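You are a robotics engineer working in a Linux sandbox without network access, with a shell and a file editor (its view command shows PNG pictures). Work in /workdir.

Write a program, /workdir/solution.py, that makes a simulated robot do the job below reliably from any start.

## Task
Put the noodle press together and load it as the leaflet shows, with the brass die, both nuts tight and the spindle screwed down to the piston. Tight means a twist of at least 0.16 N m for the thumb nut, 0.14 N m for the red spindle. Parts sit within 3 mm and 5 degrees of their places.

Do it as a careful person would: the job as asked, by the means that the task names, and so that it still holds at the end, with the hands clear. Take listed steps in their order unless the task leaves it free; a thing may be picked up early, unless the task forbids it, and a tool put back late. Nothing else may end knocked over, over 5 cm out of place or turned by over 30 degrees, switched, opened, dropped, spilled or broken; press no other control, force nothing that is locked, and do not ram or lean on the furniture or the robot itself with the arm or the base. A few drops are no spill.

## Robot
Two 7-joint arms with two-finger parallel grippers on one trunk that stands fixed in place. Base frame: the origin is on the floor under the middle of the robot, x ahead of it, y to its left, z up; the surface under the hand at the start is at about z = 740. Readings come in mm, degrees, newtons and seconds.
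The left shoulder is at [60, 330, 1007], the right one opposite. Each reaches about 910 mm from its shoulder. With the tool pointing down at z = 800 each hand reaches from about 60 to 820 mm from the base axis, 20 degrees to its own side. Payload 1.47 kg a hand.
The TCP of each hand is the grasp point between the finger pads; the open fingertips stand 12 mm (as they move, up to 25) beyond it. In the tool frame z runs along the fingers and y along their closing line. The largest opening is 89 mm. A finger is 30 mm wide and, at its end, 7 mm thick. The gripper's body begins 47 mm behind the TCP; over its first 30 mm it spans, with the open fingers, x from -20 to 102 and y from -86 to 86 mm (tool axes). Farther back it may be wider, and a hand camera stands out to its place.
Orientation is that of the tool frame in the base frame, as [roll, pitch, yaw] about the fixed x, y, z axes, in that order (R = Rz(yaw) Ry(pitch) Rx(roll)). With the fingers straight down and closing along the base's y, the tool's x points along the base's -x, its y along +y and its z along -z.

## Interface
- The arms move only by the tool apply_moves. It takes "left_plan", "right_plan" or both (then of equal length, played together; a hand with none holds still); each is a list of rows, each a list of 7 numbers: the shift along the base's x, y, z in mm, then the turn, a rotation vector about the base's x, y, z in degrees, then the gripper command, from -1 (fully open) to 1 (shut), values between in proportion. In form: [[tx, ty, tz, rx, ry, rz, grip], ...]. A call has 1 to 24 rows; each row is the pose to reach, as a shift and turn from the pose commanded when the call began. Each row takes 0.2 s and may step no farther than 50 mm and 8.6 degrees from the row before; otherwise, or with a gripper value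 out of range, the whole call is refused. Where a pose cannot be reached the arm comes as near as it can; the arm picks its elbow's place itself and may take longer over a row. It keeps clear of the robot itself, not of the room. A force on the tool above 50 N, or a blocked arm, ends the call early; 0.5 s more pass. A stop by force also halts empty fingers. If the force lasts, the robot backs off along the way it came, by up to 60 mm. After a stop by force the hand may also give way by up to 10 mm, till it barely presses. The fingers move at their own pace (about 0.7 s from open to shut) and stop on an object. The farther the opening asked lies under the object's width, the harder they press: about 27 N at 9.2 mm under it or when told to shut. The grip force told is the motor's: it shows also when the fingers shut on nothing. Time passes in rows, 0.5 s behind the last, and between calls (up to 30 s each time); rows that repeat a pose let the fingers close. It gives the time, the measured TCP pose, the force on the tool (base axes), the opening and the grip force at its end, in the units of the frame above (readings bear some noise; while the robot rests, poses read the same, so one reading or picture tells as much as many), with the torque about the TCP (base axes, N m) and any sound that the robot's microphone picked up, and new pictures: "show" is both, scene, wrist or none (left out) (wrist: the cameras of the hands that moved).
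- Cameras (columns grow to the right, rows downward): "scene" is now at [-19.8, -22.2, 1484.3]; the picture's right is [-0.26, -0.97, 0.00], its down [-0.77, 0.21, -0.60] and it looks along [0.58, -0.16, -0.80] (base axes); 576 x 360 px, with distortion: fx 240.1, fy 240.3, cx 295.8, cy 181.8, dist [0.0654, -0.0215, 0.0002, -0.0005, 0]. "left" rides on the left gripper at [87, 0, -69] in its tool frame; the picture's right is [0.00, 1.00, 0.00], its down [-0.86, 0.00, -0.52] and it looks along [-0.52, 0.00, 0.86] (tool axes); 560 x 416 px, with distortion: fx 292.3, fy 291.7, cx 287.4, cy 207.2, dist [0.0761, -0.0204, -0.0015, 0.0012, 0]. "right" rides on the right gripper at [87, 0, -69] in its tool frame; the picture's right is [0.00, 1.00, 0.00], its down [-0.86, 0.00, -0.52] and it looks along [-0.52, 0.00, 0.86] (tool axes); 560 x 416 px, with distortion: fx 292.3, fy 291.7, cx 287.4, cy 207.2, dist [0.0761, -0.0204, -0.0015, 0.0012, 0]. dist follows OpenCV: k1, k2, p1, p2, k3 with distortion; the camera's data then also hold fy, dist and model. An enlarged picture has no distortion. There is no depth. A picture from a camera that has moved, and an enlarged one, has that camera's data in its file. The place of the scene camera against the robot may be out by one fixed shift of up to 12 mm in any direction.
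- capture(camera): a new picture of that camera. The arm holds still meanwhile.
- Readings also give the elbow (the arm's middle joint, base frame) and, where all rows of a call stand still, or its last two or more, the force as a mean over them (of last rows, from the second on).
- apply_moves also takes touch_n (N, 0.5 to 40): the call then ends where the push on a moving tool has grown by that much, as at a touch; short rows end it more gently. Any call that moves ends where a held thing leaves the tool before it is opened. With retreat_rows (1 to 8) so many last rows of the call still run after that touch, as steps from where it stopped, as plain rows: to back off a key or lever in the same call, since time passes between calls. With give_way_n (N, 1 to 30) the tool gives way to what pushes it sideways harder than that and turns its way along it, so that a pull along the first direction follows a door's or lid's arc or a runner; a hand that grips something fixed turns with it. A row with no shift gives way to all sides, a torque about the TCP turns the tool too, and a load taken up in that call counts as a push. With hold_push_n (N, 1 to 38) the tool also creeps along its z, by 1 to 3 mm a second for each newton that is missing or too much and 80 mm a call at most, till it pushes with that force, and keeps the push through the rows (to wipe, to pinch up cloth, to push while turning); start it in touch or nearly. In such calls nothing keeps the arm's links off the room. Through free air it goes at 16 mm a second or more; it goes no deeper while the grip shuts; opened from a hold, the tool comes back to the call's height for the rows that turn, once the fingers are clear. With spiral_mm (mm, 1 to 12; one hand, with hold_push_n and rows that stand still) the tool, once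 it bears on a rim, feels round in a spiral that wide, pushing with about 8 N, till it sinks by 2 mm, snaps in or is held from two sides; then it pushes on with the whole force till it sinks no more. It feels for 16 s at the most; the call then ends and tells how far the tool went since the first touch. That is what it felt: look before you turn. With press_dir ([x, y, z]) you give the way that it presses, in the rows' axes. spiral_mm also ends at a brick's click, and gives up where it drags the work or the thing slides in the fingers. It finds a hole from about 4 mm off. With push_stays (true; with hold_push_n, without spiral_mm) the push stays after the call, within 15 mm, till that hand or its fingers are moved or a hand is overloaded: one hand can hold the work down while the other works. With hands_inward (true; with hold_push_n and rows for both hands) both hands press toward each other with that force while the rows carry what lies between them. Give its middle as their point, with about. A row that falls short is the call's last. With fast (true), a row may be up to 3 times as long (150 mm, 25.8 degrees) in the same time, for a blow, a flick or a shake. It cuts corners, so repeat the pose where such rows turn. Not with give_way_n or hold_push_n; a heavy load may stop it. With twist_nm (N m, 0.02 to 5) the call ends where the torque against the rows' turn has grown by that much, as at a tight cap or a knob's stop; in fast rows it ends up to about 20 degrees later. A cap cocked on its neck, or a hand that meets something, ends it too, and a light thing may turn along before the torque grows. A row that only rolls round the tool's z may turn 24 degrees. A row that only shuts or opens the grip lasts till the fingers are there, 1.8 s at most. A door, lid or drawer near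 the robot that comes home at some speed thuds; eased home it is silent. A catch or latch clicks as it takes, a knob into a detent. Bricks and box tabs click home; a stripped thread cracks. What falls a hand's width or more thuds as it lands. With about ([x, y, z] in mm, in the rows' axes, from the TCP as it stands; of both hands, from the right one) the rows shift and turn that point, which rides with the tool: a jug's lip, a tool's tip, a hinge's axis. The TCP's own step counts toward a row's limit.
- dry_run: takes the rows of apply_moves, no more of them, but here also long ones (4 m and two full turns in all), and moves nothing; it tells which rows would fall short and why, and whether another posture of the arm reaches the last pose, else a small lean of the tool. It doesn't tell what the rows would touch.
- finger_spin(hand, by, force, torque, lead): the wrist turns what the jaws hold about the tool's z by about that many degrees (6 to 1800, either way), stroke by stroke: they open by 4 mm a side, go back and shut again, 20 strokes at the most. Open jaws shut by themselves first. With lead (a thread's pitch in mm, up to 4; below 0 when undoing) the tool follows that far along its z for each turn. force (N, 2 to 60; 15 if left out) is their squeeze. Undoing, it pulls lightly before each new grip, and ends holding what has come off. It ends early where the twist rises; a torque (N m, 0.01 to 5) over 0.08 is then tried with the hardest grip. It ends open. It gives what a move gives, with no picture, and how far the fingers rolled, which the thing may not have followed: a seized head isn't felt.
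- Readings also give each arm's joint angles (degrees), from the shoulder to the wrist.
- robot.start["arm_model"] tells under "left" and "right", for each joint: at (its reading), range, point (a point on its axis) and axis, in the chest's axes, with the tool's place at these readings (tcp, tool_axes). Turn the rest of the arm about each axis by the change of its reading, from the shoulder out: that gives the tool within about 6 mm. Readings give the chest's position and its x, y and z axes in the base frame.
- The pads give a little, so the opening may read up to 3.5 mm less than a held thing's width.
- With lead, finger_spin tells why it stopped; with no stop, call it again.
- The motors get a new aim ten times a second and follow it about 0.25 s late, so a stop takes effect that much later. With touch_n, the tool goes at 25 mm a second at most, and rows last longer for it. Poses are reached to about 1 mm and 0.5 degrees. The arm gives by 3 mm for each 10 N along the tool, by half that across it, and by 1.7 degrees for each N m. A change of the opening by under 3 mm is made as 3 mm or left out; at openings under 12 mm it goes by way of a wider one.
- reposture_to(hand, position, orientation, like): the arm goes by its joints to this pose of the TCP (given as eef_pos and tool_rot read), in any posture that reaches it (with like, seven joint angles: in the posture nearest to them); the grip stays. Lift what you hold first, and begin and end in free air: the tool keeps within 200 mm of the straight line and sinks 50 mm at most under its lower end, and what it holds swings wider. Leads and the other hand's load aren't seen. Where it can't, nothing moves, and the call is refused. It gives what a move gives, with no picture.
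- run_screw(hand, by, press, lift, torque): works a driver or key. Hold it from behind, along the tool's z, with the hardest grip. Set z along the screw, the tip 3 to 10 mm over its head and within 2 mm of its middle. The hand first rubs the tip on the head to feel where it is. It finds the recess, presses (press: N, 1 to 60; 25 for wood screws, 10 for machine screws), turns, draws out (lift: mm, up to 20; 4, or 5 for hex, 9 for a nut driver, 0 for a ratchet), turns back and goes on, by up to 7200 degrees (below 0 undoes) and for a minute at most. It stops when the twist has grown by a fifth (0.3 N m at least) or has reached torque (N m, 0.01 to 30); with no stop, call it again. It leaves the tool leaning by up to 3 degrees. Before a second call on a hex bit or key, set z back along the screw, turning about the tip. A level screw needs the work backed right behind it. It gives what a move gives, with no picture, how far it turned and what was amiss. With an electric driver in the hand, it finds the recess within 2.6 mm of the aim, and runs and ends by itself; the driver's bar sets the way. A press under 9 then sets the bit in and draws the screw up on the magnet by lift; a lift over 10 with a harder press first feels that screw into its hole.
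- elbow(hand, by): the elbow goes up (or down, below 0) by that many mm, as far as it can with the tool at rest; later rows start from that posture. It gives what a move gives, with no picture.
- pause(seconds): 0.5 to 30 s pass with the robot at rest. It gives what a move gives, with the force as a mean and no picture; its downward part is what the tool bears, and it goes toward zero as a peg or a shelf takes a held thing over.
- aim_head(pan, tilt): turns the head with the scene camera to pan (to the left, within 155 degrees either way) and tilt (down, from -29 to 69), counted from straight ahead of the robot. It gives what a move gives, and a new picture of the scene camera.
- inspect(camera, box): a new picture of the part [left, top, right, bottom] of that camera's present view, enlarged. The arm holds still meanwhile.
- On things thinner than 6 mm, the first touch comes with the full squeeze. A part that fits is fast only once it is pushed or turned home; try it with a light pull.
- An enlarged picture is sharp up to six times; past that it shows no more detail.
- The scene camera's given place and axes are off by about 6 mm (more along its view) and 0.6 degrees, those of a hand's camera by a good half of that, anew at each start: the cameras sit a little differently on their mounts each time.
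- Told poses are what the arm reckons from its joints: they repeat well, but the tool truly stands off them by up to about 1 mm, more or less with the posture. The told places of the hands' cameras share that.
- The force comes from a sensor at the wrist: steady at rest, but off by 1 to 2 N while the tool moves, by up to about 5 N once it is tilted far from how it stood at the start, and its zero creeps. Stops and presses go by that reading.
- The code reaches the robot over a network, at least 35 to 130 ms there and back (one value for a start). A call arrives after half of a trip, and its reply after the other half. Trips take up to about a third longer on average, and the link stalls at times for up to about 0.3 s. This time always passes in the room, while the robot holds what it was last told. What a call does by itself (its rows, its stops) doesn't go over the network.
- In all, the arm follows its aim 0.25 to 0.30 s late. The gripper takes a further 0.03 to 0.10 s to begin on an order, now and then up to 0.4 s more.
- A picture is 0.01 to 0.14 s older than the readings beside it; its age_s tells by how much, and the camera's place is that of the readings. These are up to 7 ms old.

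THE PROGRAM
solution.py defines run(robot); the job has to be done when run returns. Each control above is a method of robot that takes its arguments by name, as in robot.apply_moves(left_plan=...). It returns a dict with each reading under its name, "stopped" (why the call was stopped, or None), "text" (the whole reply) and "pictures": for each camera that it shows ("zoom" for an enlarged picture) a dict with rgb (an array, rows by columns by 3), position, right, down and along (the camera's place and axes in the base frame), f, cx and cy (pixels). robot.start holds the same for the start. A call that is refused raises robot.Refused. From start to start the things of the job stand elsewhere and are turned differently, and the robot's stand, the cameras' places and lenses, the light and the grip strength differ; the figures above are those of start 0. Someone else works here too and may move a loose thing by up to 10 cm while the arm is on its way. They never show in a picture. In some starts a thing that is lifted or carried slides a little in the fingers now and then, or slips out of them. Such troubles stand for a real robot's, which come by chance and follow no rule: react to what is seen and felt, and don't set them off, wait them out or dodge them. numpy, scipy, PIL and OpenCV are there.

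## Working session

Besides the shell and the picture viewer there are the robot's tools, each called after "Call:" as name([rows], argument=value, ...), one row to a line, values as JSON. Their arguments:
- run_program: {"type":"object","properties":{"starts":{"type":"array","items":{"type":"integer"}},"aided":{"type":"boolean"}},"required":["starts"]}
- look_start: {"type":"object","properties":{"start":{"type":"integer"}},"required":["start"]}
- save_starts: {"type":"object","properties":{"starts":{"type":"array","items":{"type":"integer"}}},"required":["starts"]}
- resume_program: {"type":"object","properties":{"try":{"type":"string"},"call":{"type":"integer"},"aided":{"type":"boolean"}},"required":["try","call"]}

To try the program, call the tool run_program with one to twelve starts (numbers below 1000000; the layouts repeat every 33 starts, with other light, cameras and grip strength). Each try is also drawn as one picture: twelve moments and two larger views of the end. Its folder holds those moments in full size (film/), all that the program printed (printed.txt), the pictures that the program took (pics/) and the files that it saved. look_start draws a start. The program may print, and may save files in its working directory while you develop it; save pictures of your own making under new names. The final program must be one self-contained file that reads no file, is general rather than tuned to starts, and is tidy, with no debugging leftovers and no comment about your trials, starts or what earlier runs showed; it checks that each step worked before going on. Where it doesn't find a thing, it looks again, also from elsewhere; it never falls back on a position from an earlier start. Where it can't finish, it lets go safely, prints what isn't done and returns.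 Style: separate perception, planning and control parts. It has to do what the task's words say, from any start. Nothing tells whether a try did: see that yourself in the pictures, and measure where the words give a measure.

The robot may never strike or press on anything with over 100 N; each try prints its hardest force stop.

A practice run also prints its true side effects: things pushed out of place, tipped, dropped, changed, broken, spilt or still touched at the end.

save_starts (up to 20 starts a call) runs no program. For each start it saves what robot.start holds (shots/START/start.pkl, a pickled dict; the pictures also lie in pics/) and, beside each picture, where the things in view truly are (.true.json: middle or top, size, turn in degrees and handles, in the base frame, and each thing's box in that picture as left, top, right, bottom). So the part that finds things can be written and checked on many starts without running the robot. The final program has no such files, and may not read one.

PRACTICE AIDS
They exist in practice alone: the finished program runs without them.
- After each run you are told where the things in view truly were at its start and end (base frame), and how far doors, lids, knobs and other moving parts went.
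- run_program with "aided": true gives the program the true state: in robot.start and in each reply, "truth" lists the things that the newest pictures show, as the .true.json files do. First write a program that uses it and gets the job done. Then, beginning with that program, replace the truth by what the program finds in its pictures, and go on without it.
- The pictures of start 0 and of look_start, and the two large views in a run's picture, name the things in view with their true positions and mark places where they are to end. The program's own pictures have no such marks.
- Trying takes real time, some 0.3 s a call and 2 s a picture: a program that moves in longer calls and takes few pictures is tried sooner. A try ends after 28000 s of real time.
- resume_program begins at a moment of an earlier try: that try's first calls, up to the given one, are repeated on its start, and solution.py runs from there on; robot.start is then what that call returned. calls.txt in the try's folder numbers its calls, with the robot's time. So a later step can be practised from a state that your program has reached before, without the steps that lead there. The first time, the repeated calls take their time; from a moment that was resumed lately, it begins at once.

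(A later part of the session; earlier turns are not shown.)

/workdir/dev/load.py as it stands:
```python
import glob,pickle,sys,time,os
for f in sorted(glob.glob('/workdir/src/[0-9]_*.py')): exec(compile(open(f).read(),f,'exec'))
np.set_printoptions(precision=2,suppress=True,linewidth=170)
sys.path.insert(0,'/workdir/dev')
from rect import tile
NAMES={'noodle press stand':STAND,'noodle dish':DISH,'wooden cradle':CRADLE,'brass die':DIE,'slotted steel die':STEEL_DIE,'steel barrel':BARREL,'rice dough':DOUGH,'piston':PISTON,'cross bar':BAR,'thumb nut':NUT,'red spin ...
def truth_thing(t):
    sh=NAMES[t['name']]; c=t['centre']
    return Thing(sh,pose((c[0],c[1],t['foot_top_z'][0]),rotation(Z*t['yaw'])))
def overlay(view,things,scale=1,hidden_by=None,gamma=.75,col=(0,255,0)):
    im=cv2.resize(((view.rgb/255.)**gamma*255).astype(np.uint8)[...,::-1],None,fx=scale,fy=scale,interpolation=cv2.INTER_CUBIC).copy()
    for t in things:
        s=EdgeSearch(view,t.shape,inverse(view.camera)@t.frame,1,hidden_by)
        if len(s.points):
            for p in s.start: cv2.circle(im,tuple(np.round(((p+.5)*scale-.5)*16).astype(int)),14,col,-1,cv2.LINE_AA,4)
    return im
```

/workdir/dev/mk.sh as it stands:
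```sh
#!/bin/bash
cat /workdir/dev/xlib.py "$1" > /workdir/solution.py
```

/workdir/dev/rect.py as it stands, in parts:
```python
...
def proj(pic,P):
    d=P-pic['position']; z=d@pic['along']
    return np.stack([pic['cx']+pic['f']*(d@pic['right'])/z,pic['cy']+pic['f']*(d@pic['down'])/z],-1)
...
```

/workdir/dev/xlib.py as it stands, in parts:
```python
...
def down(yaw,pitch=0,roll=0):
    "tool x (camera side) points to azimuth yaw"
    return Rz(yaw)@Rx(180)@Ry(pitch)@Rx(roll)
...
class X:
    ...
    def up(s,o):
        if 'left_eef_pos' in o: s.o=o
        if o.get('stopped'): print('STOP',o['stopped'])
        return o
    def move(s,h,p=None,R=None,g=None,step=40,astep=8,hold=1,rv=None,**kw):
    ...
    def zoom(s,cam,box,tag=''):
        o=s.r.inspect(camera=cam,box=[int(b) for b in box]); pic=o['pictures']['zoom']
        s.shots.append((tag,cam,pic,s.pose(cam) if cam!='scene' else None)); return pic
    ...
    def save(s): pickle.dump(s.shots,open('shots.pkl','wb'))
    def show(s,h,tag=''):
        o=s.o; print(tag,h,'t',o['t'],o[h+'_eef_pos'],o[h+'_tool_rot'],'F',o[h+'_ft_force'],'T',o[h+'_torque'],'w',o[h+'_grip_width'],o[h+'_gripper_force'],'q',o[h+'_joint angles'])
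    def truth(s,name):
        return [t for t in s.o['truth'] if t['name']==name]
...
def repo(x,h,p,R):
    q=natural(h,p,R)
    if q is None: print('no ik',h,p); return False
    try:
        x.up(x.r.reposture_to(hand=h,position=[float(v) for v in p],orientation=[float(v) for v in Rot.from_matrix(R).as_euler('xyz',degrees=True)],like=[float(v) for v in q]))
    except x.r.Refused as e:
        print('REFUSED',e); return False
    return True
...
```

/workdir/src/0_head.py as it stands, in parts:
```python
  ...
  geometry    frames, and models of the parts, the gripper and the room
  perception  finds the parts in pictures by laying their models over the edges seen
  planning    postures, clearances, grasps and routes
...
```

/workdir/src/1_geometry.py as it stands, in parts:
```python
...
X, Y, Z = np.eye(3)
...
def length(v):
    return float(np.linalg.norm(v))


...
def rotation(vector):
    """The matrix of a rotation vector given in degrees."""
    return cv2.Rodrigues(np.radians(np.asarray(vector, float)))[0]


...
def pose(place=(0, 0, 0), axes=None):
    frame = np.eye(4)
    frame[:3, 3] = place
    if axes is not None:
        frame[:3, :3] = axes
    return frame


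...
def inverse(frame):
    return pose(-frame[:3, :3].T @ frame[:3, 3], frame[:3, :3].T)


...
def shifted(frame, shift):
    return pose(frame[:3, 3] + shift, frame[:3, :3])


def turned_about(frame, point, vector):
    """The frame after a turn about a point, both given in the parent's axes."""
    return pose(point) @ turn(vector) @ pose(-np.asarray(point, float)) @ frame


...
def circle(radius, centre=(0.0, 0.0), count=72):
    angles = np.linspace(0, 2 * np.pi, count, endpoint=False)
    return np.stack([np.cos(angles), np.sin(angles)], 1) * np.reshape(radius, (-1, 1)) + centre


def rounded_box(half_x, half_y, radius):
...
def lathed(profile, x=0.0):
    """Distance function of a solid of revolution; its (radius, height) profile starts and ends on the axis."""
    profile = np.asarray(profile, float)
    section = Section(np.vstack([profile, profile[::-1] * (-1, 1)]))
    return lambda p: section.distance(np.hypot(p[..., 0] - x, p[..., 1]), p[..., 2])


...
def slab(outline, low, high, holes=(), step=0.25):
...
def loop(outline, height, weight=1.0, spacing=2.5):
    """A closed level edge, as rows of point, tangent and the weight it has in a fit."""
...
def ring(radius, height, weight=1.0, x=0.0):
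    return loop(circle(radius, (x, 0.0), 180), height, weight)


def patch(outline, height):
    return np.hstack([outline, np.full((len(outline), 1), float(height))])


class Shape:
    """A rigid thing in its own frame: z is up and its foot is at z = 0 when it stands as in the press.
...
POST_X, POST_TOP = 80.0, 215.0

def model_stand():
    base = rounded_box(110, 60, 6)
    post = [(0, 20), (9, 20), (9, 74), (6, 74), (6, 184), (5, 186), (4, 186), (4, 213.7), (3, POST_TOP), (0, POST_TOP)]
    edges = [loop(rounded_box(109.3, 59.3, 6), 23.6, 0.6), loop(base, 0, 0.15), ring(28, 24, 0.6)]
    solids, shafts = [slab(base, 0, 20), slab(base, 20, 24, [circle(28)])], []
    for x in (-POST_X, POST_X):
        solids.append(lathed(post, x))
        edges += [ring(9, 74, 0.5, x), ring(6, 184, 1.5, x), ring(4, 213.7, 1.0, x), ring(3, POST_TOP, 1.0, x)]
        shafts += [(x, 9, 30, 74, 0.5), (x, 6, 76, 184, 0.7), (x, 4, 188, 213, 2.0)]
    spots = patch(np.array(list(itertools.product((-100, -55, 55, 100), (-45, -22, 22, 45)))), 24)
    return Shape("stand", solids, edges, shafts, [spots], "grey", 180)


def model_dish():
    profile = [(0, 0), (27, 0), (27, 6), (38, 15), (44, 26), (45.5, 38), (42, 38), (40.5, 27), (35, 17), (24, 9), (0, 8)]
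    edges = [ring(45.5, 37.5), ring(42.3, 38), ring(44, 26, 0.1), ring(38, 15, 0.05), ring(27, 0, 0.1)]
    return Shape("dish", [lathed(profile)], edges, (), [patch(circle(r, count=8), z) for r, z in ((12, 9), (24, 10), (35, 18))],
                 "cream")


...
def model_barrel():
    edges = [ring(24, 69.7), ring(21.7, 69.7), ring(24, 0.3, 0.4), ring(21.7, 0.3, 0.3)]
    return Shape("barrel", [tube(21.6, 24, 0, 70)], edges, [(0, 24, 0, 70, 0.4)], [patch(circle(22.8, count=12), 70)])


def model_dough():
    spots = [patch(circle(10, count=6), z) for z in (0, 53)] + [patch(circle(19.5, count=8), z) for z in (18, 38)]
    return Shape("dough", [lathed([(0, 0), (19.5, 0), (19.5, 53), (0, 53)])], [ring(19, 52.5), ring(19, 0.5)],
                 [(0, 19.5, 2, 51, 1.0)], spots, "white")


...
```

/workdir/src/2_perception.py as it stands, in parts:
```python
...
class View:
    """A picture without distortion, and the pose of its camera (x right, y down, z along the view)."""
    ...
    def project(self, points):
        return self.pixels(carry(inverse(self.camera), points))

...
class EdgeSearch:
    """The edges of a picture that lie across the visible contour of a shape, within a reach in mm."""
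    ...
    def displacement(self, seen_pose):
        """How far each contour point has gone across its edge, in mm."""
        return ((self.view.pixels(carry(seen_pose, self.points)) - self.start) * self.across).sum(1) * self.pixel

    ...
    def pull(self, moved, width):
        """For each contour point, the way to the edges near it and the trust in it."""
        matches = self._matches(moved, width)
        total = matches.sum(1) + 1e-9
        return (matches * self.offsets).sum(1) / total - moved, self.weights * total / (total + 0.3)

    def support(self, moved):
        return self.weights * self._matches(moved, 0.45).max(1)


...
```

View /tmp/m.png

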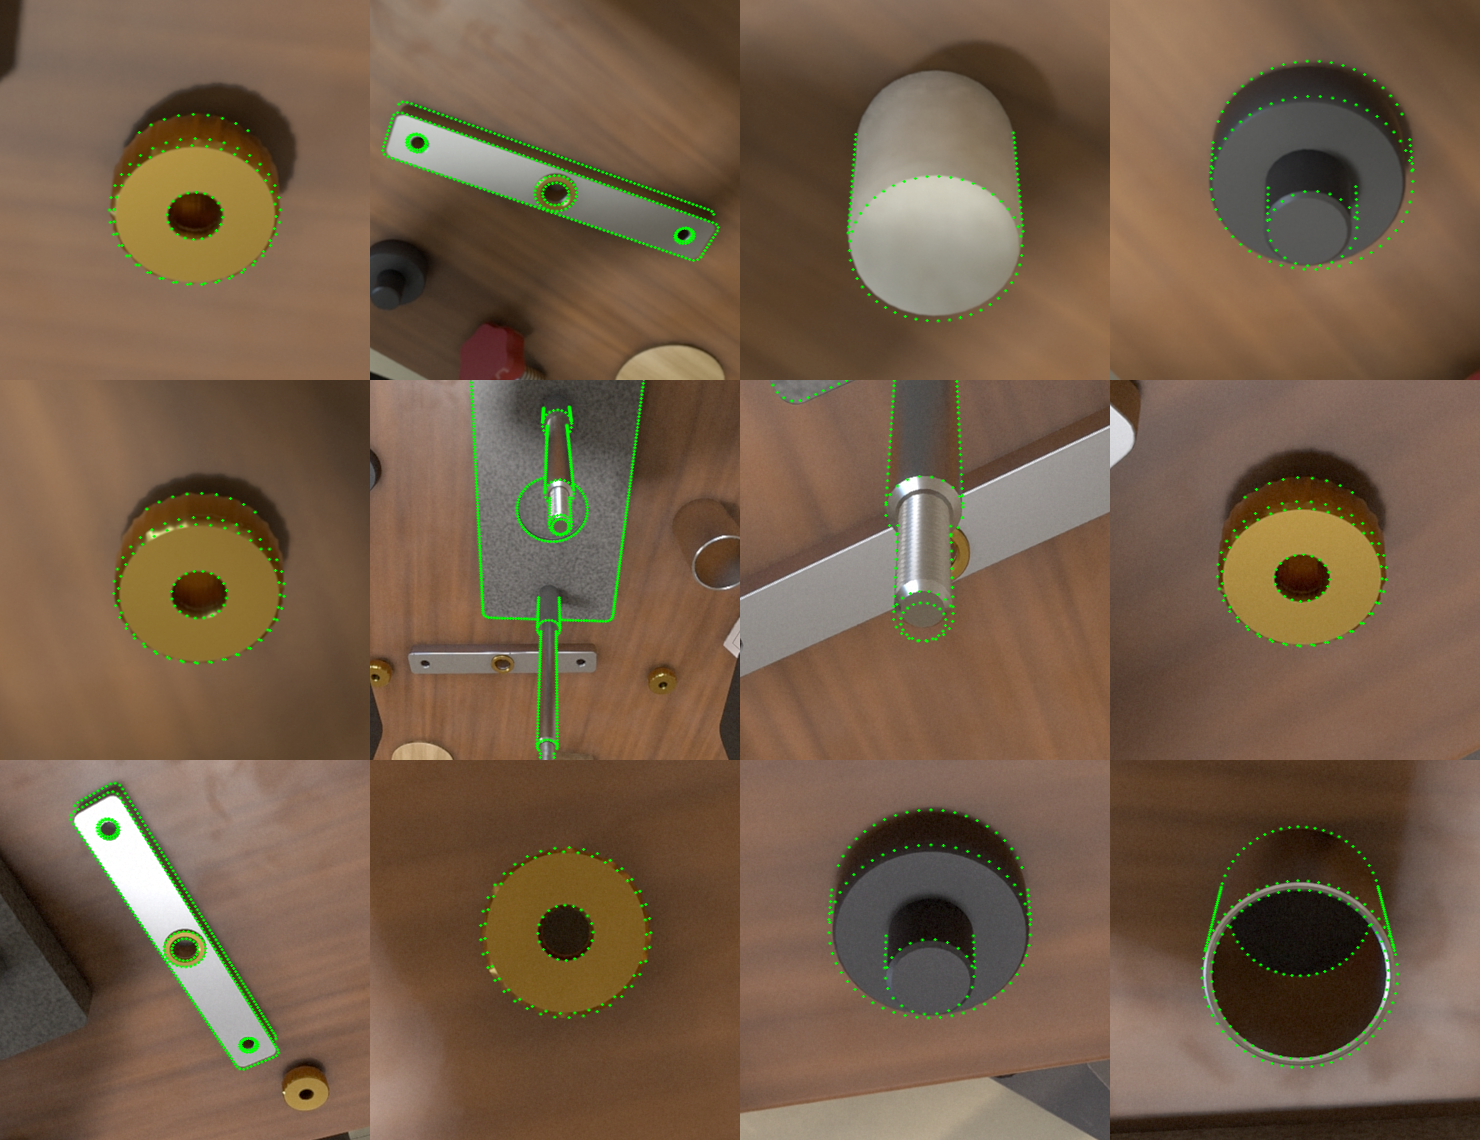

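```bash
cd /workdir; cat > dev/dims.py <<'E'
exec(open('/workdir/dev/load.py').read())
def curve_ids(shape,pts):
    "label contour points by (z, radius-ish); returns key list and outward normals"
    keys=[];N=[]
    E=shape.edges
    for p in pts:
        d=np.abs(E[:,:3]-p).sum(1); i=d.argmin()
        cx=0
        if shape in(STAND,BAR,CRADLE) and np.hypot(abs(p[0])-80,p[1])<9.6: cx=80*np.sign(p[0])
        r=np.hypot(p[0]-cx,p[1])
        if d[i]<1e-6:
            t=E[i,3:6]; n=np.array([t[1],-t[0],0])
            isring=abs(n@np.array([p[0]-cx,p[1],0])/r)>0.9995 and np.sum((np.abs(np.hypot(E[:,0]-cx,E[:,1])-r)<0.02)&(E[:,2]==p[2]))>=20
            keys.append((shape.name,'ring' if isring else 'loop',round(r,1) if isring else 0,round(p[2],1)))
        else:
            n=np.array([p[0]-cx,p[1],0])/r; keys.append((shape.name,'shaft',round(r,1),0))
        N.append(n)
    return keys,np.array(N)
def bundle(obs,things,widths=(2,1.2,.8,.5,.35,.25),sdim=1.0,camprior=None,show=True):
    "obs: (view,camkey,thingkey,hidden); things: key->(Thing,spread6)"
    cams=sorted({o[1] for o in obs}); idx={};n=0;sp=[]
    for c in cams: idx[c]=n;n+=6;sp+=list(camprior or (3,3,3,.35,.35,.35))
    for k,(t,s) in things.items(): idx[k]=n;n+=6;sp+=[max(v,1e-4) for v in s]
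    x=np.zeros(n+400); cur={}; sp=np.array(sp+[sdim]*400)
    def seen(o,x):
        c=x[idx[o[1]]:][:6]; t=things[o[2]][0]; d=x[idx[o[2]]:][:6]
        return inverse(o[0].camera@pose(c[:3],rotation(c[3:])))@shifted(turned_about(t.frame,t.centre,d[3:]),d[:3])
    for st,w in enumerate(widths):
        if st%2==0:
            SS=[]
            for o in obs:
                sh=things[o[2]][0].shape; s=EdgeSearch(o[0],sh,seen(o,x),max(3*w,3),o[3])
                if len(s.points)<5: SS.append(None); continue
                s.keys,s.N=curve_ids(sh,s.points); s.ci=np.array([cur.setdefault(k,n+2*len(cur)) for k in s.keys]); s.p0=s.points.copy(); SS.append(s)
        for it in range(5):
            H=np.diag(sp**-2.);g=-x/sp**2
            for o,s in zip(obs,SS):
                if s is None: continue
                def mv(x,dr=0,dz=0):
                    s.points=s.p0+s.N*(x[s.ci]+dr)[:,None]+Z*(x[s.ci+1]+dz)[:,None]; return s.displacement(seen(o,x))
                m=mv(x); cols=list(range(idx[o[1]],idx[o[1]]+6))+list(range(idx[o[2]],idx[o[2]]+6)); u=sorted(set(s.ci)); J=np.zeros((len(m),12+2*len(u)))
                for j,c in enumerate(cols): y=x.copy();y[c]+=.05;J[:,j]=(mv(y)-m)/.05
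                jr=(mv(x,.05,0)-m)/.05;jz=(mv(x,0,.05)-m)/.05
                for j,c in enumerate(u): J[:,12+2*j]=jr*(s.ci==c);J[:,13+2*j]=jz*(s.ci==c);cols+=[c,c+1]
                miss,tr=s.pull(m,w); W=J.T*tr/(4*max(w,.4)**2)
                H[np.ix_(cols,cols)]+=W@J; g[cols]+=W@miss; s.m=m
            x+=np.linalg.solve(H,g)
    sup={}
    for s in SS:
        if s is None: continue
        v=s.support(s.m)/s.weights
        for k,a in zip(s.keys,v): sup.setdefault(k,[]).append(a)
    if show:
        for k in sorted(sup):
            if len(sup[k])>25: print(k,'dr %.2f dz %.2f'%(x[cur[k]],x[cur[k]+1]),'sup %.2f n %d'%(np.mean(sup[k]),len(sup[k])))
    return {k:x[idx[k]:][:6] for k in idx}
E
cat > /tmp/t.py <<'E'
exec(open('/workdir/dev/dims.py').read())
obs=[];things={}
for s in (0,5,7,9,13):
    S=pickle.load(open(f'runs/008_start{s}/shots.pkl','rb')); TT=pickle.load(open(f'runs/008_start{s}/truth.pkl','rb'))
    for t in S[7:]:
        nm='noodle press stand' if t[0] in('stand','stud') else t[0]
        if nm=='red spindle': continue
        v=View.of(t[2]); k=min((k for k in TT if k['name']==nm),key=lambda k:length(v.project(np.array(k['centre']))-(280,207)))
        if k['tilt']: continue
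        key=(s,nm,k['centre'][0]); things[key]=(truth_thing(k),(.5,.5,0,0,0,.3)); obs.append((v,(s,t[1]),key,None))
r=bundle(obs,things,widths=(4,3,2,1.2,.8,.5,.35,.25),sdim=2)
for k,v in r.items():
    if len(k)==2: print(k,v)
print(np.std([v[:2] for k,v in r.items() if len(k)==3],0))
E
python3 /tmp/t.py
```

```text
('barrel', 'ring', np.float64(21.7), np.float64(0.3)) dr 0.16 dz -0.64 sup 0.85 n 60
('barrel', 'ring', np.float64(21.7), np.float64(69.7)) dr 0.27 dz -0.91 sup 0.95 n 270
('barrel', 'ring', np.float64(24.0), np.float64(0.3)) dr -0.02 dz -0.61 sup 0.72 n 136
('barrel', 'ring', np.float64(24.0), np.float64(69.7)) dr -2.02 dz -0.92 sup 0.94 n 300
('barrel', 'shaft', np.float64(24.0), 0) dr -0.01 dz -0.02 sup 0.83 n 280
('brass die', 'ring', np.float64(24.6), np.float64(12.0)) dr 0.12 dz 1.10 sup 0.98 n 158
('brass die', 'ring', np.float64(24.6), np.float64(18.0)) dr -0.01 dz 0.69 sup 0.95 n 305
('brass die', 'ring', np.float64(26.5), np.float64(20.0)) dr -0.65 dz 0.14 sup 0.95 n 330
('brass die', 'ring', np.float64(28.5), np.float64(8.0)) dr -0.13 dz 0.27 sup 0.92 n 174
('brass die', 'ring', np.float64(28.5), np.float64(19.8)) dr -0.99 dz -2.31 sup 0.73 n 355
('brass die', 'shaft', np.float64(28.5), 0) dr -0.14 dz -0.00 sup 0.86 n 50
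('cradle', 'loop', 0, np.float64(0.0)) dr -0.31 dz -0.68 sup 0.43 n 404
('cradle', 'loop', 0, np.float64(16.0)) dr -0.69 dz -0.11 sup 0.57 n 930
('cradle', 'ring', np.float64(6.6), np.float64(15.5)) dr -0.18 dz -0.33 sup 0.82 n 200
('cradle', 'ring', np.float64(23.5), np.float64(0.0)) dr 0.16 dz 0.31 sup 0.71 n 156
('cradle', 'ring', np.float64(23.5), np.float64(15.5)) dr 0.48 dz -0.91 sup 0.82 n 295
('cross bar', 'loop', 0, np.float64(0.0)) dr -0.12 dz -2.55 sup 0.58 n 405
('cross bar', 'loop', 0, np.float64(13.7)) dr 0.05 dz -0.39 sup 0.93 n 865
('cross bar', 'ring', np.float64(4.6), np.float64(13.0)) dr -0.21 dz -0.08 sup 0.73 n 200
('cross bar', 'ring', np.float64(5.5), np.float64(14.0)) dr -1.11 dz -1.06 sup 0.72 n 200
('cross bar', 'ring', np.float64(7.2), np.float64(17.0)) dr 0.93 dz -0.66 sup 0.62 n 100
('cross bar', 'ring', np.float64(11.5), np.float64(16.6)) dr 0.63 dz -1.77 sup 0.79 n 140
('dish', 'ring', np.float64(42.3), np.float64(38.0)) dr 1.84 dz 0.49 sup 0.70 n 530
('dish', 'ring', np.float64(44.0), np.float64(26.0)) dr 0.14 dz -1.05 sup 0.75 n 207
('dish', 'ring', np.float64(45.5), np.float64(37.5)) dr -0.44 dz -0.46 sup 0.98 n 570
('dough', 'ring', np.float64(19.0), np.float64(52.5)) dr -0.14 dz -0.68 sup 0.94 n 188
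('dough', 'shaft', np.float64(19.5), 0) dr 0.24 dz 0.00 sup 0.90 n 152
('piston', 'ring', np.float64(8.8), np.float64(33.4)) dr 0.21 dz -0.47 sup 0.84 n 110
('piston', 'ring', np.float64(20.8), np.float64(1.0)) dr -0.02 dz 0.42 sup 0.61 n 100
('piston', 'ring', np.float64(20.8), np.float64(16.5)) dr -0.63 dz -0.50 sup 0.91 n 260
('piston', 'shaft', np.float64(9.0), 0) dr -0.10 dz -0.00 sup 0.83 n 60
('piston', 'shaft', np.float64(21.0), 0) dr -0.25 dz 0.00 sup 0.86 n 60
('stand', 'loop', 0, np.float64(0.0)) dr -0.39 dz 0.58 sup 0.64 n 1026
('stand', 'loop', 0, np.float64(23.6)) dr 0.70 dz 3.81 sup 0.64 n 4284
('stand', 'ring', np.float64(3.0), np.float64(215.0)) dr -0.06 dz 0.34 sup 0.55 n 652
('stand', 'ring', np.float64(4.0), np.float64(213.7)) dr -0.01 dz 0.08 sup 0.48 n 634
('stand', 'ring', np.float64(6.0), np.float64(184.0)) dr -0.15 dz 2.31 sup 0.56 n 589
('stand', 'ring', np.float64(9.0), np.float64(74.0)) dr -0.07 dz 1.92 sup 0.54 n 503
('stand', 'ring', np.float64(28.0), np.float64(24.0)) dr 0.68 dz 2.25 sup 0.58 n 1244
('stand', 'shaft', np.float64(4.0), 0) dr 0.01 dz 0.06 sup 0.63 n 740
('stand', 'shaft', np.float64(6.0), 0) dr -0.22 dz -0.15 sup 0.62 n 3026
('stand', 'shaft', np.float64(9.0), 0) dr -0.26 dz -0.00 sup 0.48 n 1118
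('thumb nut', 'ring', np.float64(4.8), np.float64(17.0)) dr 0.06 dz -0.92 sup 0.94 n 160
('thumb nut', 'ring', np.float64(14.0), np.float64(17.0)) dr 0.16 dz -0.86 sup 0.89 n 280
('thumb nut', 'ring', np.float64(14.7), np.float64(7.3)) dr 0.63 dz -0.43 sup 0.86 n 45
('thumb nut', 'ring', np.float64(14.8), np.float64(16.0)) dr -0.64 dz 0.12 sup 0.89 n 296
(0, 'left') [ 1.64  0.34 -0.61 -0.05 -0.14  0.23]
(0, 'right') [-1.91  0.94 -3.02 -0.05 -0.16 -0.21]
(5, 'left') [-2.52 -2.76  1.73  0.1  -0.1  -0.15]
(5, 'right') [-2.94  0.69  0.81 -0.05 -0.21  0.03]
(7, 'left') [ 2.15  0.96 -3.17 -0.18 -0.45  0.21]
(7, 'right') [-3.27  0.97 -0.58 -0.04 -0.2   0.02]
(9, 'left') [ 3.43 -1.02  2.29  0.18  0.35 -0.26]
(9, 'right') [-2.91  4.7   3.17 -0.26  0.09 -0.29]
(13, 'left') [-0.18 -3.15 -1.23 -0.06 -0.13 -0.25]
(13, 'right') [ 2.72  0.23 -1.42 -0.26 -0.64  0.22]
[0.51 0.55]
```

```bash
cd /workdir; python3 - <<'E'
p='src/1_geometry.py'; s=open(p).read()
a=s.index('def model_stand'); b=s.index('def model_dish')
s=s[:a]+'''def model_stand():
    base = rounded_box(110, 60, 6)
    post = [(0, 20), (9, 20), (9, 76), (6, 76), (6, 186), (5, 188), (4, 188), (4, 213.7), (3, POST_TOP), (0, POST_TOP)]
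    edges = [loop(base, 27.5, 0.6), loop(base, 0.3, 0.15), ring(28.6, 27.5, 0.6)]
    solids, shafts = [slab(base, 0, 24), slab(base, 24, 28, [circle(28)])], []
    for x in (-POST_X, POST_X):
        solids.append(lathed(post, x))
        edges += [ring(9, 76, 0.5, x), ring(6, 186, 1.5, x), ring(4, 213.7, 1.0, x), ring(3, POST_TOP, 1.0, x)]
        shafts += [(x, 9, 34, 76, 0.5), (x, 6, 78, 186, 0.7), (x, 4, 190, 213, 2.0)]
    spots = patch(np.array(list(itertools.product((-100, -55, 55, 100), (-45, -22, 22, 45)))), 28)
    return Shape("stand", solids, edges, shafts, [spots], "grey", 180)


'''+s[b:]
s=s.replace('[ring(19, 52.5), ring(19, 0.5)]','[ring(19.3, 52.6), ring(19.3, 0.4)]')
s=s.replace('edges = [ring(24, 69.7), ring(21.7, 69.7)','edges = [ring(24, 69.5, 0.7), ring(21.9, 69.3)')
open(p,'w').write(s)
E
cat > dev/e1.py <<'E'
def run(robot):
    x=X(robot)
    T={}
    def note(o):
        for t in o.get('truth',[]): T[(t['name'],round(t['centre'][0]/30),round(t['centre'][1]/30))]=t
    PK={'left':([260,400,1260],down(20)),'right':([260,-310,1260],down(0))}
    for h in ('left','right'):
        p,R=x.pose(h); x.move(h,[p[0],p[1],1130],g=1)
    for h in ('left','right'): x.move(h,[420,330 if h=='left' else -310,1150])
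    for h in ('left','right'): repo(x,h,*PK[h]); x.show(h)
    o=x.up(robot.aim_head(pan=0,tilt=52)); sc=o['pictures']['scene']; note(o)
    o=robot.inspect(camera='scene',box=[0,0,576,360]); print([k for k in o], o['text'])
    x.shots.append(('wide','scene',o['pictures']['zoom'],None))
    c=proj(sc,np.array([[230,720,740],[230,-660,740],[980,0,830],[230,0,740.]]))
    l,r,t,b=max(c[0,0],0),min(c[1,0],576),c[2,1],c[3,1]; w=max((r-l+12)/3,(b-t+6)/2*1.6)
    for r0 in np.linspace(t,b-w/1.6,2):
        for c0 in np.linspace(l,r-w,3): x.zoom('scene',[c0,r0,c0+w,r0+w/1.6],'tile')
    print(w)
    x.save(); pickle.dump(list(T.values()),open('truth.pkl','wb'))
E
dev/mk.sh dev/e1.py
```

```text
(no output)
```

Call:
run_program(starts=[1,2,3,4,10,15,17,19], aided=true)

```text
start 1: the program ran to its end; ended at 14 s after 14 calls; force stops 0; side effects: none; picture: runs/009_start1/film.png
truly, at the start (base frame, mm): noodle press stand middle [629.0, -6.0, 847.0], turned -89.0 degrees; noodle dish middle [601.0, 199.0, 759.0], turned 17.0 degrees; wooden cradle middle [783.0, 218.0, 748.0], turned 76.0 degrees; brass die middle [582.0, 326.0, 750.0], turned 0.0 degrees; steel barrel middle [747.0, -302.0, 775.0], turned 0.0 degrees; rice dough middle [490.0, -331.0, 771.0], turned -49.0 degrees; piston middle [475.0, -95.0, 757.0], turned 19.0 degrees; cross bar middle [592.0, -252.0, 749.0], turned -101.0 degrees; thumb nut middle [450.0, -179.0, 748.0], turned -20.0 degrees; thumb nut middle [725.0, -166.0, 748.0], turned 46.0 degrees; red spindle middle [576.0, -433.0, 756.0], turned -29.0 degrees; dough board middle [469.0, -354.0, 742.0], turned -91.0 degrees; slotted steel die middle [598.0, 406.0, 750.0], turned -100.0 degrees; spindle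 rest middle [653.0, -350.0, 755.0], turned -100.0 degrees
truly, at the end (base frame, mm): noodle press stand middle [629.0, -6.0, 847.0], turned -89.0 degrees; noodle dish middle [601.0, 199.0, 759.0], turned 17.0 degrees; wooden cradle middle [783.0, 218.0, 748.0], turned 76.0 degrees; brass die middle [582.0, 326.0, 750.0], turned 0.0 degrees; steel barrel middle [747.0, -302.0, 775.0], turned 0.0 degrees; rice dough middle [490.0, -331.0, 771.0], turned -49.0 degrees; piston middle [475.0, -95.0, 757.0], turned 19.0 degrees; cross bar middle [592.0, -252.0, 749.0], turned -101.0 degrees; thumb nut middle [450.0, -179.0, 748.0], turned -20.0 degrees; thumb nut middle [725.0, -166.0, 748.0], turned 46.0 degrees; red spindle middle [576.0, -433.0, 756.0], turned -29.0 degrees; dough board middle [469.0, -354.0, 742.0], turned -91.0 degrees
 left t 10.4 [259.9, 400.4, 1260.1] [-180.0, 0.2, 20.1] F [0.1, 0.1, 0.2] T [-0.02, 0.01, 0.0] w 0.0 22.6 q [-20.3, -35.5, 0.4, 97.1, 0.2, 118.6, 0.3]
STOP stopped (right hand): the arm was blocked; the commanded pose is now the measured one
 right t 11.9 [403.5, -322.7, 1169.3] [179.1, 0.8, 164.6] F [-0.2, 0.0, 0.2] T [-0.01, -0.02, -0.01] w 0.0 23.1 q [79.0, -43.8, -43.6, 104.2, -30.1, 106.7, -130.3]
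['stopped', 'text', '1.02 times; it has an f, cx and cy of its own', 'truth', 'pictures'] 1.02 times; it has an f, cx and cy of its own
170.12983016408415

start 2: the program ran to its end; ended at 17 s after 14 calls; force stops 0; side effects: none; picture: runs/009_start2/film.png
truly, at the start (base frame, mm): noodle press stand middle [438.0, 118.0, 847.0], turned -88.0 degrees; noodle dish middle [374.0, 312.0, 759.0], turned 36.0 degrees; wooden cradle middle [554.0, 432.0, 748.0], turned 163.0 degrees; brass die middle [339.0, 453.0, 750.0], turned 48.0 degrees; steel barrel middle [610.0, -70.0, 775.0], turned 127.0 degrees; rice dough middle [372.0, -166.0, 769.0], turned -141.0 degrees; piston middle [565.0, 114.0, 757.0], turned 43.0 degrees; cross bar middle [496.0, -150.0, 749.0], turned -85.0 degrees; thumb nut middle [331.0, 42.0, 748.0], turned 12.0 degrees; thumb nut middle [759.0, -64.0, 748.0], turned 71.0 degrees; red spindle middle [650.0, -250.0, 756.0], turned 62.0 degrees; dough board middle [387.0, -114.0, 742.0], turned -74.0 degrees; spindle rest middle [601.0, -165.0, 755.0], turned -86.0 degrees
truly, at the end (base frame, mm): noodle press stand middle [438.0, 118.0, 847.0], turned -88.0 degrees; noodle dish middle [374.0, 312.0, 759.0], turned 36.0 degrees; wooden cradle middle [554.0, 432.0, 748.0], turned 163.0 degrees; brass die middle [339.0, 453.0, 750.0], turned 48.0 degrees; steel barrel middle [610.0, -70.0, 775.0], turned 127.0 degrees; rice dough middle [372.0, -166.0, 769.0], turned -141.0 degrees; piston middle [565.0, 114.0, 757.0], turned 43.0 degrees; cross bar middle [496.0, -150.0, 749.0], turned -85.0 degrees; thumb nut middle [331.0, 42.0, 748.0], turned 12.0 degrees; thumb nut middle [759.0, -64.0, 748.0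], turned 71.0 degrees; red spindle middle [650.0, -250.0, 756.0], turned 62.0 degrees
 left t 10.2 [260.6, 400.0, 1260.0] [180.0, -0.1, 20.0] F [-0.1, -0.1, 0.3] T [0.02, -0.01, 0.0] w 0.0 19.5 q [-19.3, -35.7, 0.0, 97.3, 0.0, 118.4, 0.7]
 right t 14.4 [259.9, -310.3, 1259.6] [-179.9, -0.2, 0.0] F [-0.2, 0.0, -0.2] T [0.01, -0.02, 0.0] w 0.0 23.2 q [5.6, -37.6, 0.0, 98.3, 0.0, 119.0, 5.6]
['stopped', 'text', '1.02 times; it has an f, cx and cy of its own', 'truth', 'pictures'] 1.02 times; it has an f, cx and cy of its own
174.24420169308974

start 3: the program ran to its end; ended at 17 s after 14 calls; force stops 0; side effects: none; picture: runs/009_start3/film.png
truly, at the start (base frame, mm): noodle press stand middle [599.0, -52.0, 847.0], turned -11.0 degrees; noodle dish middle [474.0, 117.0, 759.0], turned -22.0 degrees; wooden cradle middle [638.0, 249.0, 748.0], turned 87.0 degrees; brass die middle [466.0, 255.0, 750.0], turned -114.0 degrees; steel barrel middle [383.0, -497.0, 775.0], turned -174.0 degrees; rice dough middle [752.0, -225.0, 766.0], turned 140.0 degrees; piston middle [576.0, -499.0, 757.0], turned -47.0 degrees; cross bar middle [443.0, -228.0, 749.0], turned -127.0 degrees; thumb nut middle [485.0, -524.0, 748.0], turned 89.0 degrees; thumb nut middle [422.0, -6.0, 748.0], turned -10.0 degrees; red spindle middle [617.0, -200.0, 756.0], turned -162.0 degrees; dough board middle [447.0, -390.0, 742.0], turned -94.0 degrees; spindle rest middle [628.0, -388.0, 755.0], turned -94.0 degrees; noodle press leaflet middle [886.0, 56.0, 873.0], turned -93.0 degrees; slotted steel die middle [497.0, 359.0, 750.0], turned -94.0 degrees
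truly, at the end (base frame, mm): noodle press stand middle [599.0, -52.0, 847.0], turned -11.0 degrees; noodle dish middle [474.0, 117.0, 759.0], turned -22.0 degrees; wooden cradle middle [638.0, 249.0, 748.0], turned 87.0 degrees; brass die middle [466.0, 255.0, 750.0], turned -114.0 degrees; steel barrel middle [383.0, -497.0, 775.0], turned -174.0 degrees; rice dough middle [752.0, -225.0, 766.0], turned 140.0 degrees; piston middle [576.0, -499.0, 757.0], turned -47.0 degrees; cross bar middle [443.0, -228.0, 749.0], turned -127.0 degrees; thumb nut middle [485.0, -524.0, 748.0], turned 89.0 degrees; thumb nut middle [422.0, -6.0, 748.0], turned -10.0 degrees; red spindle middle [617.0, -200.0, 756.0], turned -162.0 degrees
 left t 11.3 [259.7, 400.0, 1260.0] [179.7, -0.1, 20.1] F [0.2, 0.0, 0.0] T [0.01, 0.04, -0.01] w 0.0 17.9 q [-20.4, -35.9, 0.3, 97.4, 0.5, 118.4, 0.2]
 right t 15.2 [259.7, -309.8, 1259.8] [-180.0, -0.2, -0.1] F [-0.2, 0.1, -0.2] T [-0.02, -0.01, -0.02] w 0.0 18.7 q [4.8, -37.6, 0.4, 98.3, 0.2, 119.0, 5.4]
['stopped', 'text', '1.03 times; it has an f, cx and cy of its own', 'truth', 'pictures'] 1.03 times; it has an f, cx and cy of its own
148.72839681611413

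start 4: the program ran to its end; ended at 17 s after 14 calls; force stops 0; side effects: none; picture: runs/009_start4/film.png
truly, at the start (base frame, mm): noodle press stand middle [504.0, -104.0, 847.0], turned -101.0 degrees; noodle dish middle [340.0, -124.0, 759.0], turned 76.0 degrees; wooden cradle middle [600.0, 140.0, 748.0], turned -73.0 degrees; brass die middle [442.0, 169.0, 750.0], turned 133.0 degrees; steel barrel middle [368.0, -225.0, 775.0], turned 57.0 degrees; rice dough middle [347.0, -467.0, 769.0], turned 50.0 degrees; piston middle [626.0, -462.0, 757.0], turned -141.0 degrees; cross bar middle [600.0, -291.0, 749.0], turned 167.0 degrees; thumb nut middle [616.0, -190.0, 748.0], turned 168.0 degrees; thumb nut middle [598.0, -370.0, 748.0], turned 59.0 degrees; red spindle middle [371.0, -331.0, 756.0], turned -42.0 degrees; dough board middle [397.0, -448.0, 742.0], turned -79.0 degrees; spindle rest middle [517.0, -445.0, 755.0], turned -102.0 degrees; slotted steel die middle [486.0, 312.0, 750.0], turned -102.0 degrees; noodle press leaflet middle [793.0, -80.0, 873.0], turned -102.0 degrees
truly, at the end (base frame, mm): noodle press stand middle [504.0, -104.0, 847.0], turned -101.0 degrees; noodle dish middle [340.0, -124.0, 759.0], turned 76.0 degrees; wooden cradle middle [600.0, 140.0, 748.0], turned -73.0 degrees; brass die middle [442.0, 169.0, 750.0], turned 133.0 degrees; steel barrel middle [368.0, -225.0, 775.0], turned 57.0 degrees; rice dough middle [347.0, -467.0, 769.0], turned 50.0 degrees; piston middle [626.0, -462.0, 757.0], turned -141.0 degrees; cross bar middle [600.0, -291.0, 749.0], turned 167.0 degrees; thumb nut middle [616.0, -190.0, 748.0], turned 168.0 degrees; thumb nut middle [598.0, -370.0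, 748.0], turned 59.0 degrees; red spindle middle [371.0, -331.0, 756.0], turned -42.0 degrees
 left t 10.9 [259.7, 399.9, 1260.1] [179.9, -0.1, 20.1] F [0.2, 0.0, -0.1] T [-0.01, 0.02, -0.01] w 0.0 19.3 q [-20.5, -35.8, 0.5, 97.3, 0.4, 118.4, 0.2]
 right t 14.6 [260.0, -310.0, 1260.0] [-180.0, -0.2, -0.1] F [-0.5, -0.3, 0.5] T [0.04, -0.05, 0.01] w 0.0 17.6 q [6.0, -37.5, -0.1, 98.2, -0.1, 119.1, 5.9]
['stopped', 'text', '1.03 times; it has an f, cx and cy of its own', 'truth', 'pictures'] 1.03 times; it has an f, cx and cy of its own
148.42966023335975

start 10: the program ran to its end; ended at 15 s after 14 calls; force stops 0; side effects: none; picture: runs/009_start10/film.png
truly, at the start (base frame, mm): noodle press stand middle [672.0, 42.0, 847.0], turned -79.0 degrees; noodle dish middle [498.0, 27.0, 759.0], turned 60.0 degrees; wooden cradle middle [723.0, 346.0, 748.0], turned -80.0 degrees; brass die middle [584.0, 281.0, 750.0], turned 1.0 degrees; steel barrel middle [493.0, -193.0, 775.0], turned 2.0 degrees; rice dough middle [700.0, -469.0, 766.0], turned -19.0 degrees; piston middle [535.0, -472.0, 757.0], turned -82.0 degrees; cross bar middle [639.0, -231.0, 749.0], turned 28.0 degrees; thumb nut middle [510.0, -111.0, 748.0], turned 165.0 degrees; thumb nut middle [837.0, -316.0, 748.0], turned -10.0 degrees; red spindle middle [604.0, -343.0, 756.0], turned 111.0 degrees; dough board middle [527.0, -389.0, 742.0], turned -94.0 degrees; spindle rest middle [707.0, -387.0, 755.0], turned -94.0 degrees
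truly, at the end (base frame, mm): noodle press stand middle [672.0, 42.0, 847.0], turned -79.0 degrees; noodle dish middle [498.0, 27.0, 759.0], turned 60.0 degrees; wooden cradle middle [723.0, 346.0, 748.0], turned -80.0 degrees; brass die middle [584.0, 281.0, 750.0], turned 1.0 degrees; steel barrel middle [493.0, -193.0, 775.0], turned 2.0 degrees; rice dough middle [700.0, -469.0, 766.0], turned -19.0 degrees; piston middle [535.0, -472.0, 757.0], turned -82.0 degrees; cross bar middle [639.0, -231.0, 749.0], turned 28.0 degrees; thumb nut middle [510.0, -111.0, 748.0], turned 165.0 degrees; thumb nut middle [837.0, -316.0, 748.0], turned -10.0 degrees; red spindle middle [604.0, -343.0, 756.0], turned 111.0 degrees
 left t 9.8 [260.3, 399.5, 1259.8] [-180.0, -0.2, 20.2] F [0.1, -0.2, -0.1] T [0.03, 0.03, 0.0] w 0.0 19.6 q [-20.0, -35.9, 0.3, 97.4, 0.2, 118.3, 0.6]
 right t 13.6 [259.9, -310.2, 1259.6] [-180.0, -0.2, 0.1] F [0.0, -0.2, 0.0] T [0.02, 0.01, 0.0] w 0.0 17.7 q [6.4, -37.5, -0.3, 98.3, -0.2, 119.1, 5.9]
['stopped', 'text', '1.03 times; it has an f, cx and cy of its own', 'truth', 'pictures'] 1.03 times; it has an f, cx and cy of its own
141.07653217519848

start 15: the program ran to its end; ended at 16 s after 14 calls; force stops 0; side effects: none; picture: runs/009_start15/film.png
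truly, at the start (base frame, mm): noodle press stand middle [468.0, -105.0, 847.0], turned 19.0 degrees; noodle dish middle [421.0, 99.0, 759.0], turned -83.0 degrees; wooden cradle middle [630.0, 119.0, 748.0], turned -79.0 degrees; brass die middle [439.0, 209.0, 750.0], turned -97.0 degrees; steel barrel middle [445.0, -448.0, 775.0], turned -23.0 degrees; rice dough middle [272.0, -532.0, 766.0], turned -34.0 degrees; piston middle [330.0, -286.0, 757.0], turned 118.0 degrees; cross bar middle [635.0, -365.0, 749.0], turned -143.0 degrees; thumb nut middle [632.0, -120.0, 748.0], turned 74.0 degrees; thumb nut middle [621.0, -211.0, 748.0], turned -5.0 degrees; red spindle middle [512.0, -349.0, 756.0], turned 44.0 degrees; dough board middle [339.0, -458.0, 742.0], turned -102.0 degrees; spindle rest middle [518.0, -481.0, 755.0], turned -102.0 degrees; slotted steel die middle [491.0, 277.0, 750.0], turned -102.0 degrees; noodle press leaflet middle [802.0, -38.0, 873.0], turned -105.0 degrees
truly, at the end (base frame, mm): noodle press stand middle [468.0, -105.0, 847.0], turned 19.0 degrees; noodle dish middle [421.0, 99.0, 759.0], turned -83.0 degrees; wooden cradle middle [630.0, 119.0, 748.0], turned -79.0 degrees; brass die middle [439.0, 209.0, 750.0], turned -97.0 degrees; steel barrel middle [445.0, -448.0, 775.0], turned -23.0 degrees; rice dough middle [272.0, -532.0, 766.0], turned -34.0 degrees; piston middle [330.0, -286.0, 757.0], turned 118.0 degrees; cross bar middle [635.0, -365.0, 749.0], turned -143.0 degrees; thumb nut middle [632.0, -120.0, 748.0], turned 74.0 degrees; thumb nut middle [621.0, -211.0, 748.0], turned -5.0 degrees; red spindle middle [512.0, -349.0, 756.0], turned 44.0 degrees
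 left t 10.3 [260.3, 399.8, 1259.6] [179.9, 0.0, 19.9] F [-0.1, 0.2, -0.2] T [-0.03, 0.0, 0.0] w 0.0 22.7 q [-20.6, -35.7, 0.5, 97.3, 0.5, 118.4, 0.0]
 right t 14.3 [260.5, -310.1, 1259.6] [179.9, 0.0, 0.2] F [0.2, 0.2, -0.1] T [-0.03, 0.02, 0.0] w 0.0 22.0 q [7.3, -37.3, -0.6, 98.2, -0.6, 119.2, 6.4]
['stopped', 'text', '1.02 times; it has an f, cx and cy of its own', 'truth', 'pictures'] 1.02 times; it has an f, cx and cy of its own
181.9942204491741

start 17: the program ran to its end; ended at 16 s after 14 calls; force stops 0; side effects: none; picture: runs/009_start17/film.png
truly, at the start (base frame, mm): noodle press stand middle [606.0, 147.0, 847.0], turned -86.0 degrees; noodle dish middle [564.0, 319.0, 759.0], turned -88.0 degrees; wooden cradle middle [719.0, 437.0, 748.0], turned 58.0 degrees; brass die middle [511.0, 415.0, 750.0], turned -85.0 degrees; steel barrel middle [590.0, -50.0, 775.0], turned -133.0 degrees; rice dough middle [645.0, -318.0, 766.0], turned 89.0 degrees; piston middle [738.0, 124.0, 757.0], turned 46.0 degrees; cross bar middle [671.0, -82.0, 749.0], turned 85.0 degrees; thumb nut middle [770.0, -63.0, 748.0], turned 80.0 degrees; thumb nut middle [504.0, 93.0, 748.0], turned -55.0 degrees; red spindle middle [557.0, -265.0, 759.0], turned 63.0 degrees; dough board middle [587.0, -241.0, 742.0], turned -88.0 degrees; slotted steel die middle [558.0, 509.0, 750.0], turned -88.0 degrees
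truly, at the end (base frame, mm): noodle press stand middle [606.0, 147.0, 847.0], turned -86.0 degrees; noodle dish middle [564.0, 319.0, 759.0], turned -88.0 degrees; wooden cradle middle [719.0, 437.0, 748.0], turned 58.0 degrees; brass die middle [511.0, 415.0, 750.0], turned -85.0 degrees; steel barrel middle [590.0, -50.0, 775.0], turned -133.0 degrees; rice dough middle [645.0, -318.0, 766.0], turned 89.0 degrees; piston middle [738.0, 124.0, 757.0], turned 46.0 degrees; cross bar middle [671.0, -82.0, 749.0], turned 85.0 degrees; thumb nut middle [770.0, -63.0, 748.0], turned 80.0 degrees; thumb nut middle [504.0, 93.0, 748.0], turned -55.0 degrees; red spindle middle [557.0, -265.0, 759.0], turned 63.0 degrees
 left t 10.2 [260.1, 399.7, 1259.6] [-179.9, 0.0, 19.9] F [-0.2, -0.1, 0.2] T [0.02, -0.02, 0.01] w 0.0 22.4 q [-19.9, -35.8, 0.3, 97.4, 0.1, 118.4, 0.4]
 right t 14.4 [259.7, -309.9, 1260.5] [-179.9, -0.2, 0.0] F [0.1, 0.0, -0.1] T [0.0, 0.02, 0.0] w 0.0 22.6 q [5.5, -37.4, 0.1, 98.1, 0.1, 119.2, 5.5]
['stopped', 'text', '1.02 times; it has an f, cx and cy of its own', 'truth', 'pictures'] 1.02 times; it has an f, cx and cy of its own
157.32405732699831

start 19: the program ran to its end; ended at 16 s after 14 calls; force stops 0; side effects: none; picture: runs/009_start19/film.png
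truly, at the start (base frame, mm): noodle press stand middle [554.0, 150.0, 847.0], turned -81.0 degrees; noodle dish middle [370.0, 253.0, 759.0], turned -46.0 degrees; wooden cradle middle [632.0, 473.0, 748.0], turned -76.0 degrees; brass die middle [405.0, 373.0, 750.0], turned -4.0 degrees; steel barrel middle [441.0, -82.0, 775.0], turned -11.0 degrees; rice dough middle [472.0, -157.0, 769.0], turned -174.0 degrees; piston middle [588.0, -279.0, 757.0], turned -87.0 degrees; cross bar middle [589.0, -95.0, 749.0], turned -83.0 degrees; thumb nut middle [421.0, 19.0, 748.0], turned -162.0 degrees; thumb nut middle [696.0, -37.0, 748.0], turned -79.0 degrees; red spindle middle [667.0, 176.0, 756.0], turned -165.0 degrees; dough board middle [465.0, -206.0, 742.0], turned -67.0 degrees; spindle rest middle [664.0, -155.0, 755.0], turned -83.0 degrees
truly, at the end (base frame, mm): noodle press stand middle [554.0, 150.0, 847.0], turned -81.0 degrees; noodle dish middle [370.0, 253.0, 759.0], turned -46.0 degrees; wooden cradle middle [632.0, 473.0, 748.0], turned -76.0 degrees; brass die middle [405.0, 373.0, 750.0], turned -4.0 degrees; steel barrel middle [441.0, -82.0, 775.0], turned -11.0 degrees; rice dough middle [472.0, -157.0, 769.0], turned -174.0 degrees; piston middle [588.0, -279.0, 757.0], turned -87.0 degrees; cross bar middle [589.0, -95.0, 749.0], turned -83.0 degrees; thumb nut middle [421.0, 19.0, 748.0], turned -162.0 degrees; thumb nut middle [696.0, -37.0, 748.0], turned -79.0 degrees; red spindle middle [667.0, 176.0, 756.0], turned -165.0 degrees
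 left t 10.2 [260.1, 399.8, 1260.2] [179.8, 0.0, 20.0] F [-0.2, 0.2, -0.1] T [-0.03, -0.04, 0.01] w 0.0 22.6 q [-19.6, -35.7, 0.0, 97.3, 0.3, 118.5, 0.5]
 right t 14.4 [259.5, -309.7, 1259.7] [179.9, -0.2, -0.2] F [0.1, 0.1, -0.1] T [-0.02, 0.01, 0.01] w 0.0 22.9 q [5.7, -37.6, 0.1, 98.3, 0.0, 119.1, 6.0]
['stopped', 'text', '1.02 times; it has an f, cx and cy of its own', 'truth', 'pictures'] 1.02 times; it has an f, cx and cy of its own
160.4699129720101
```

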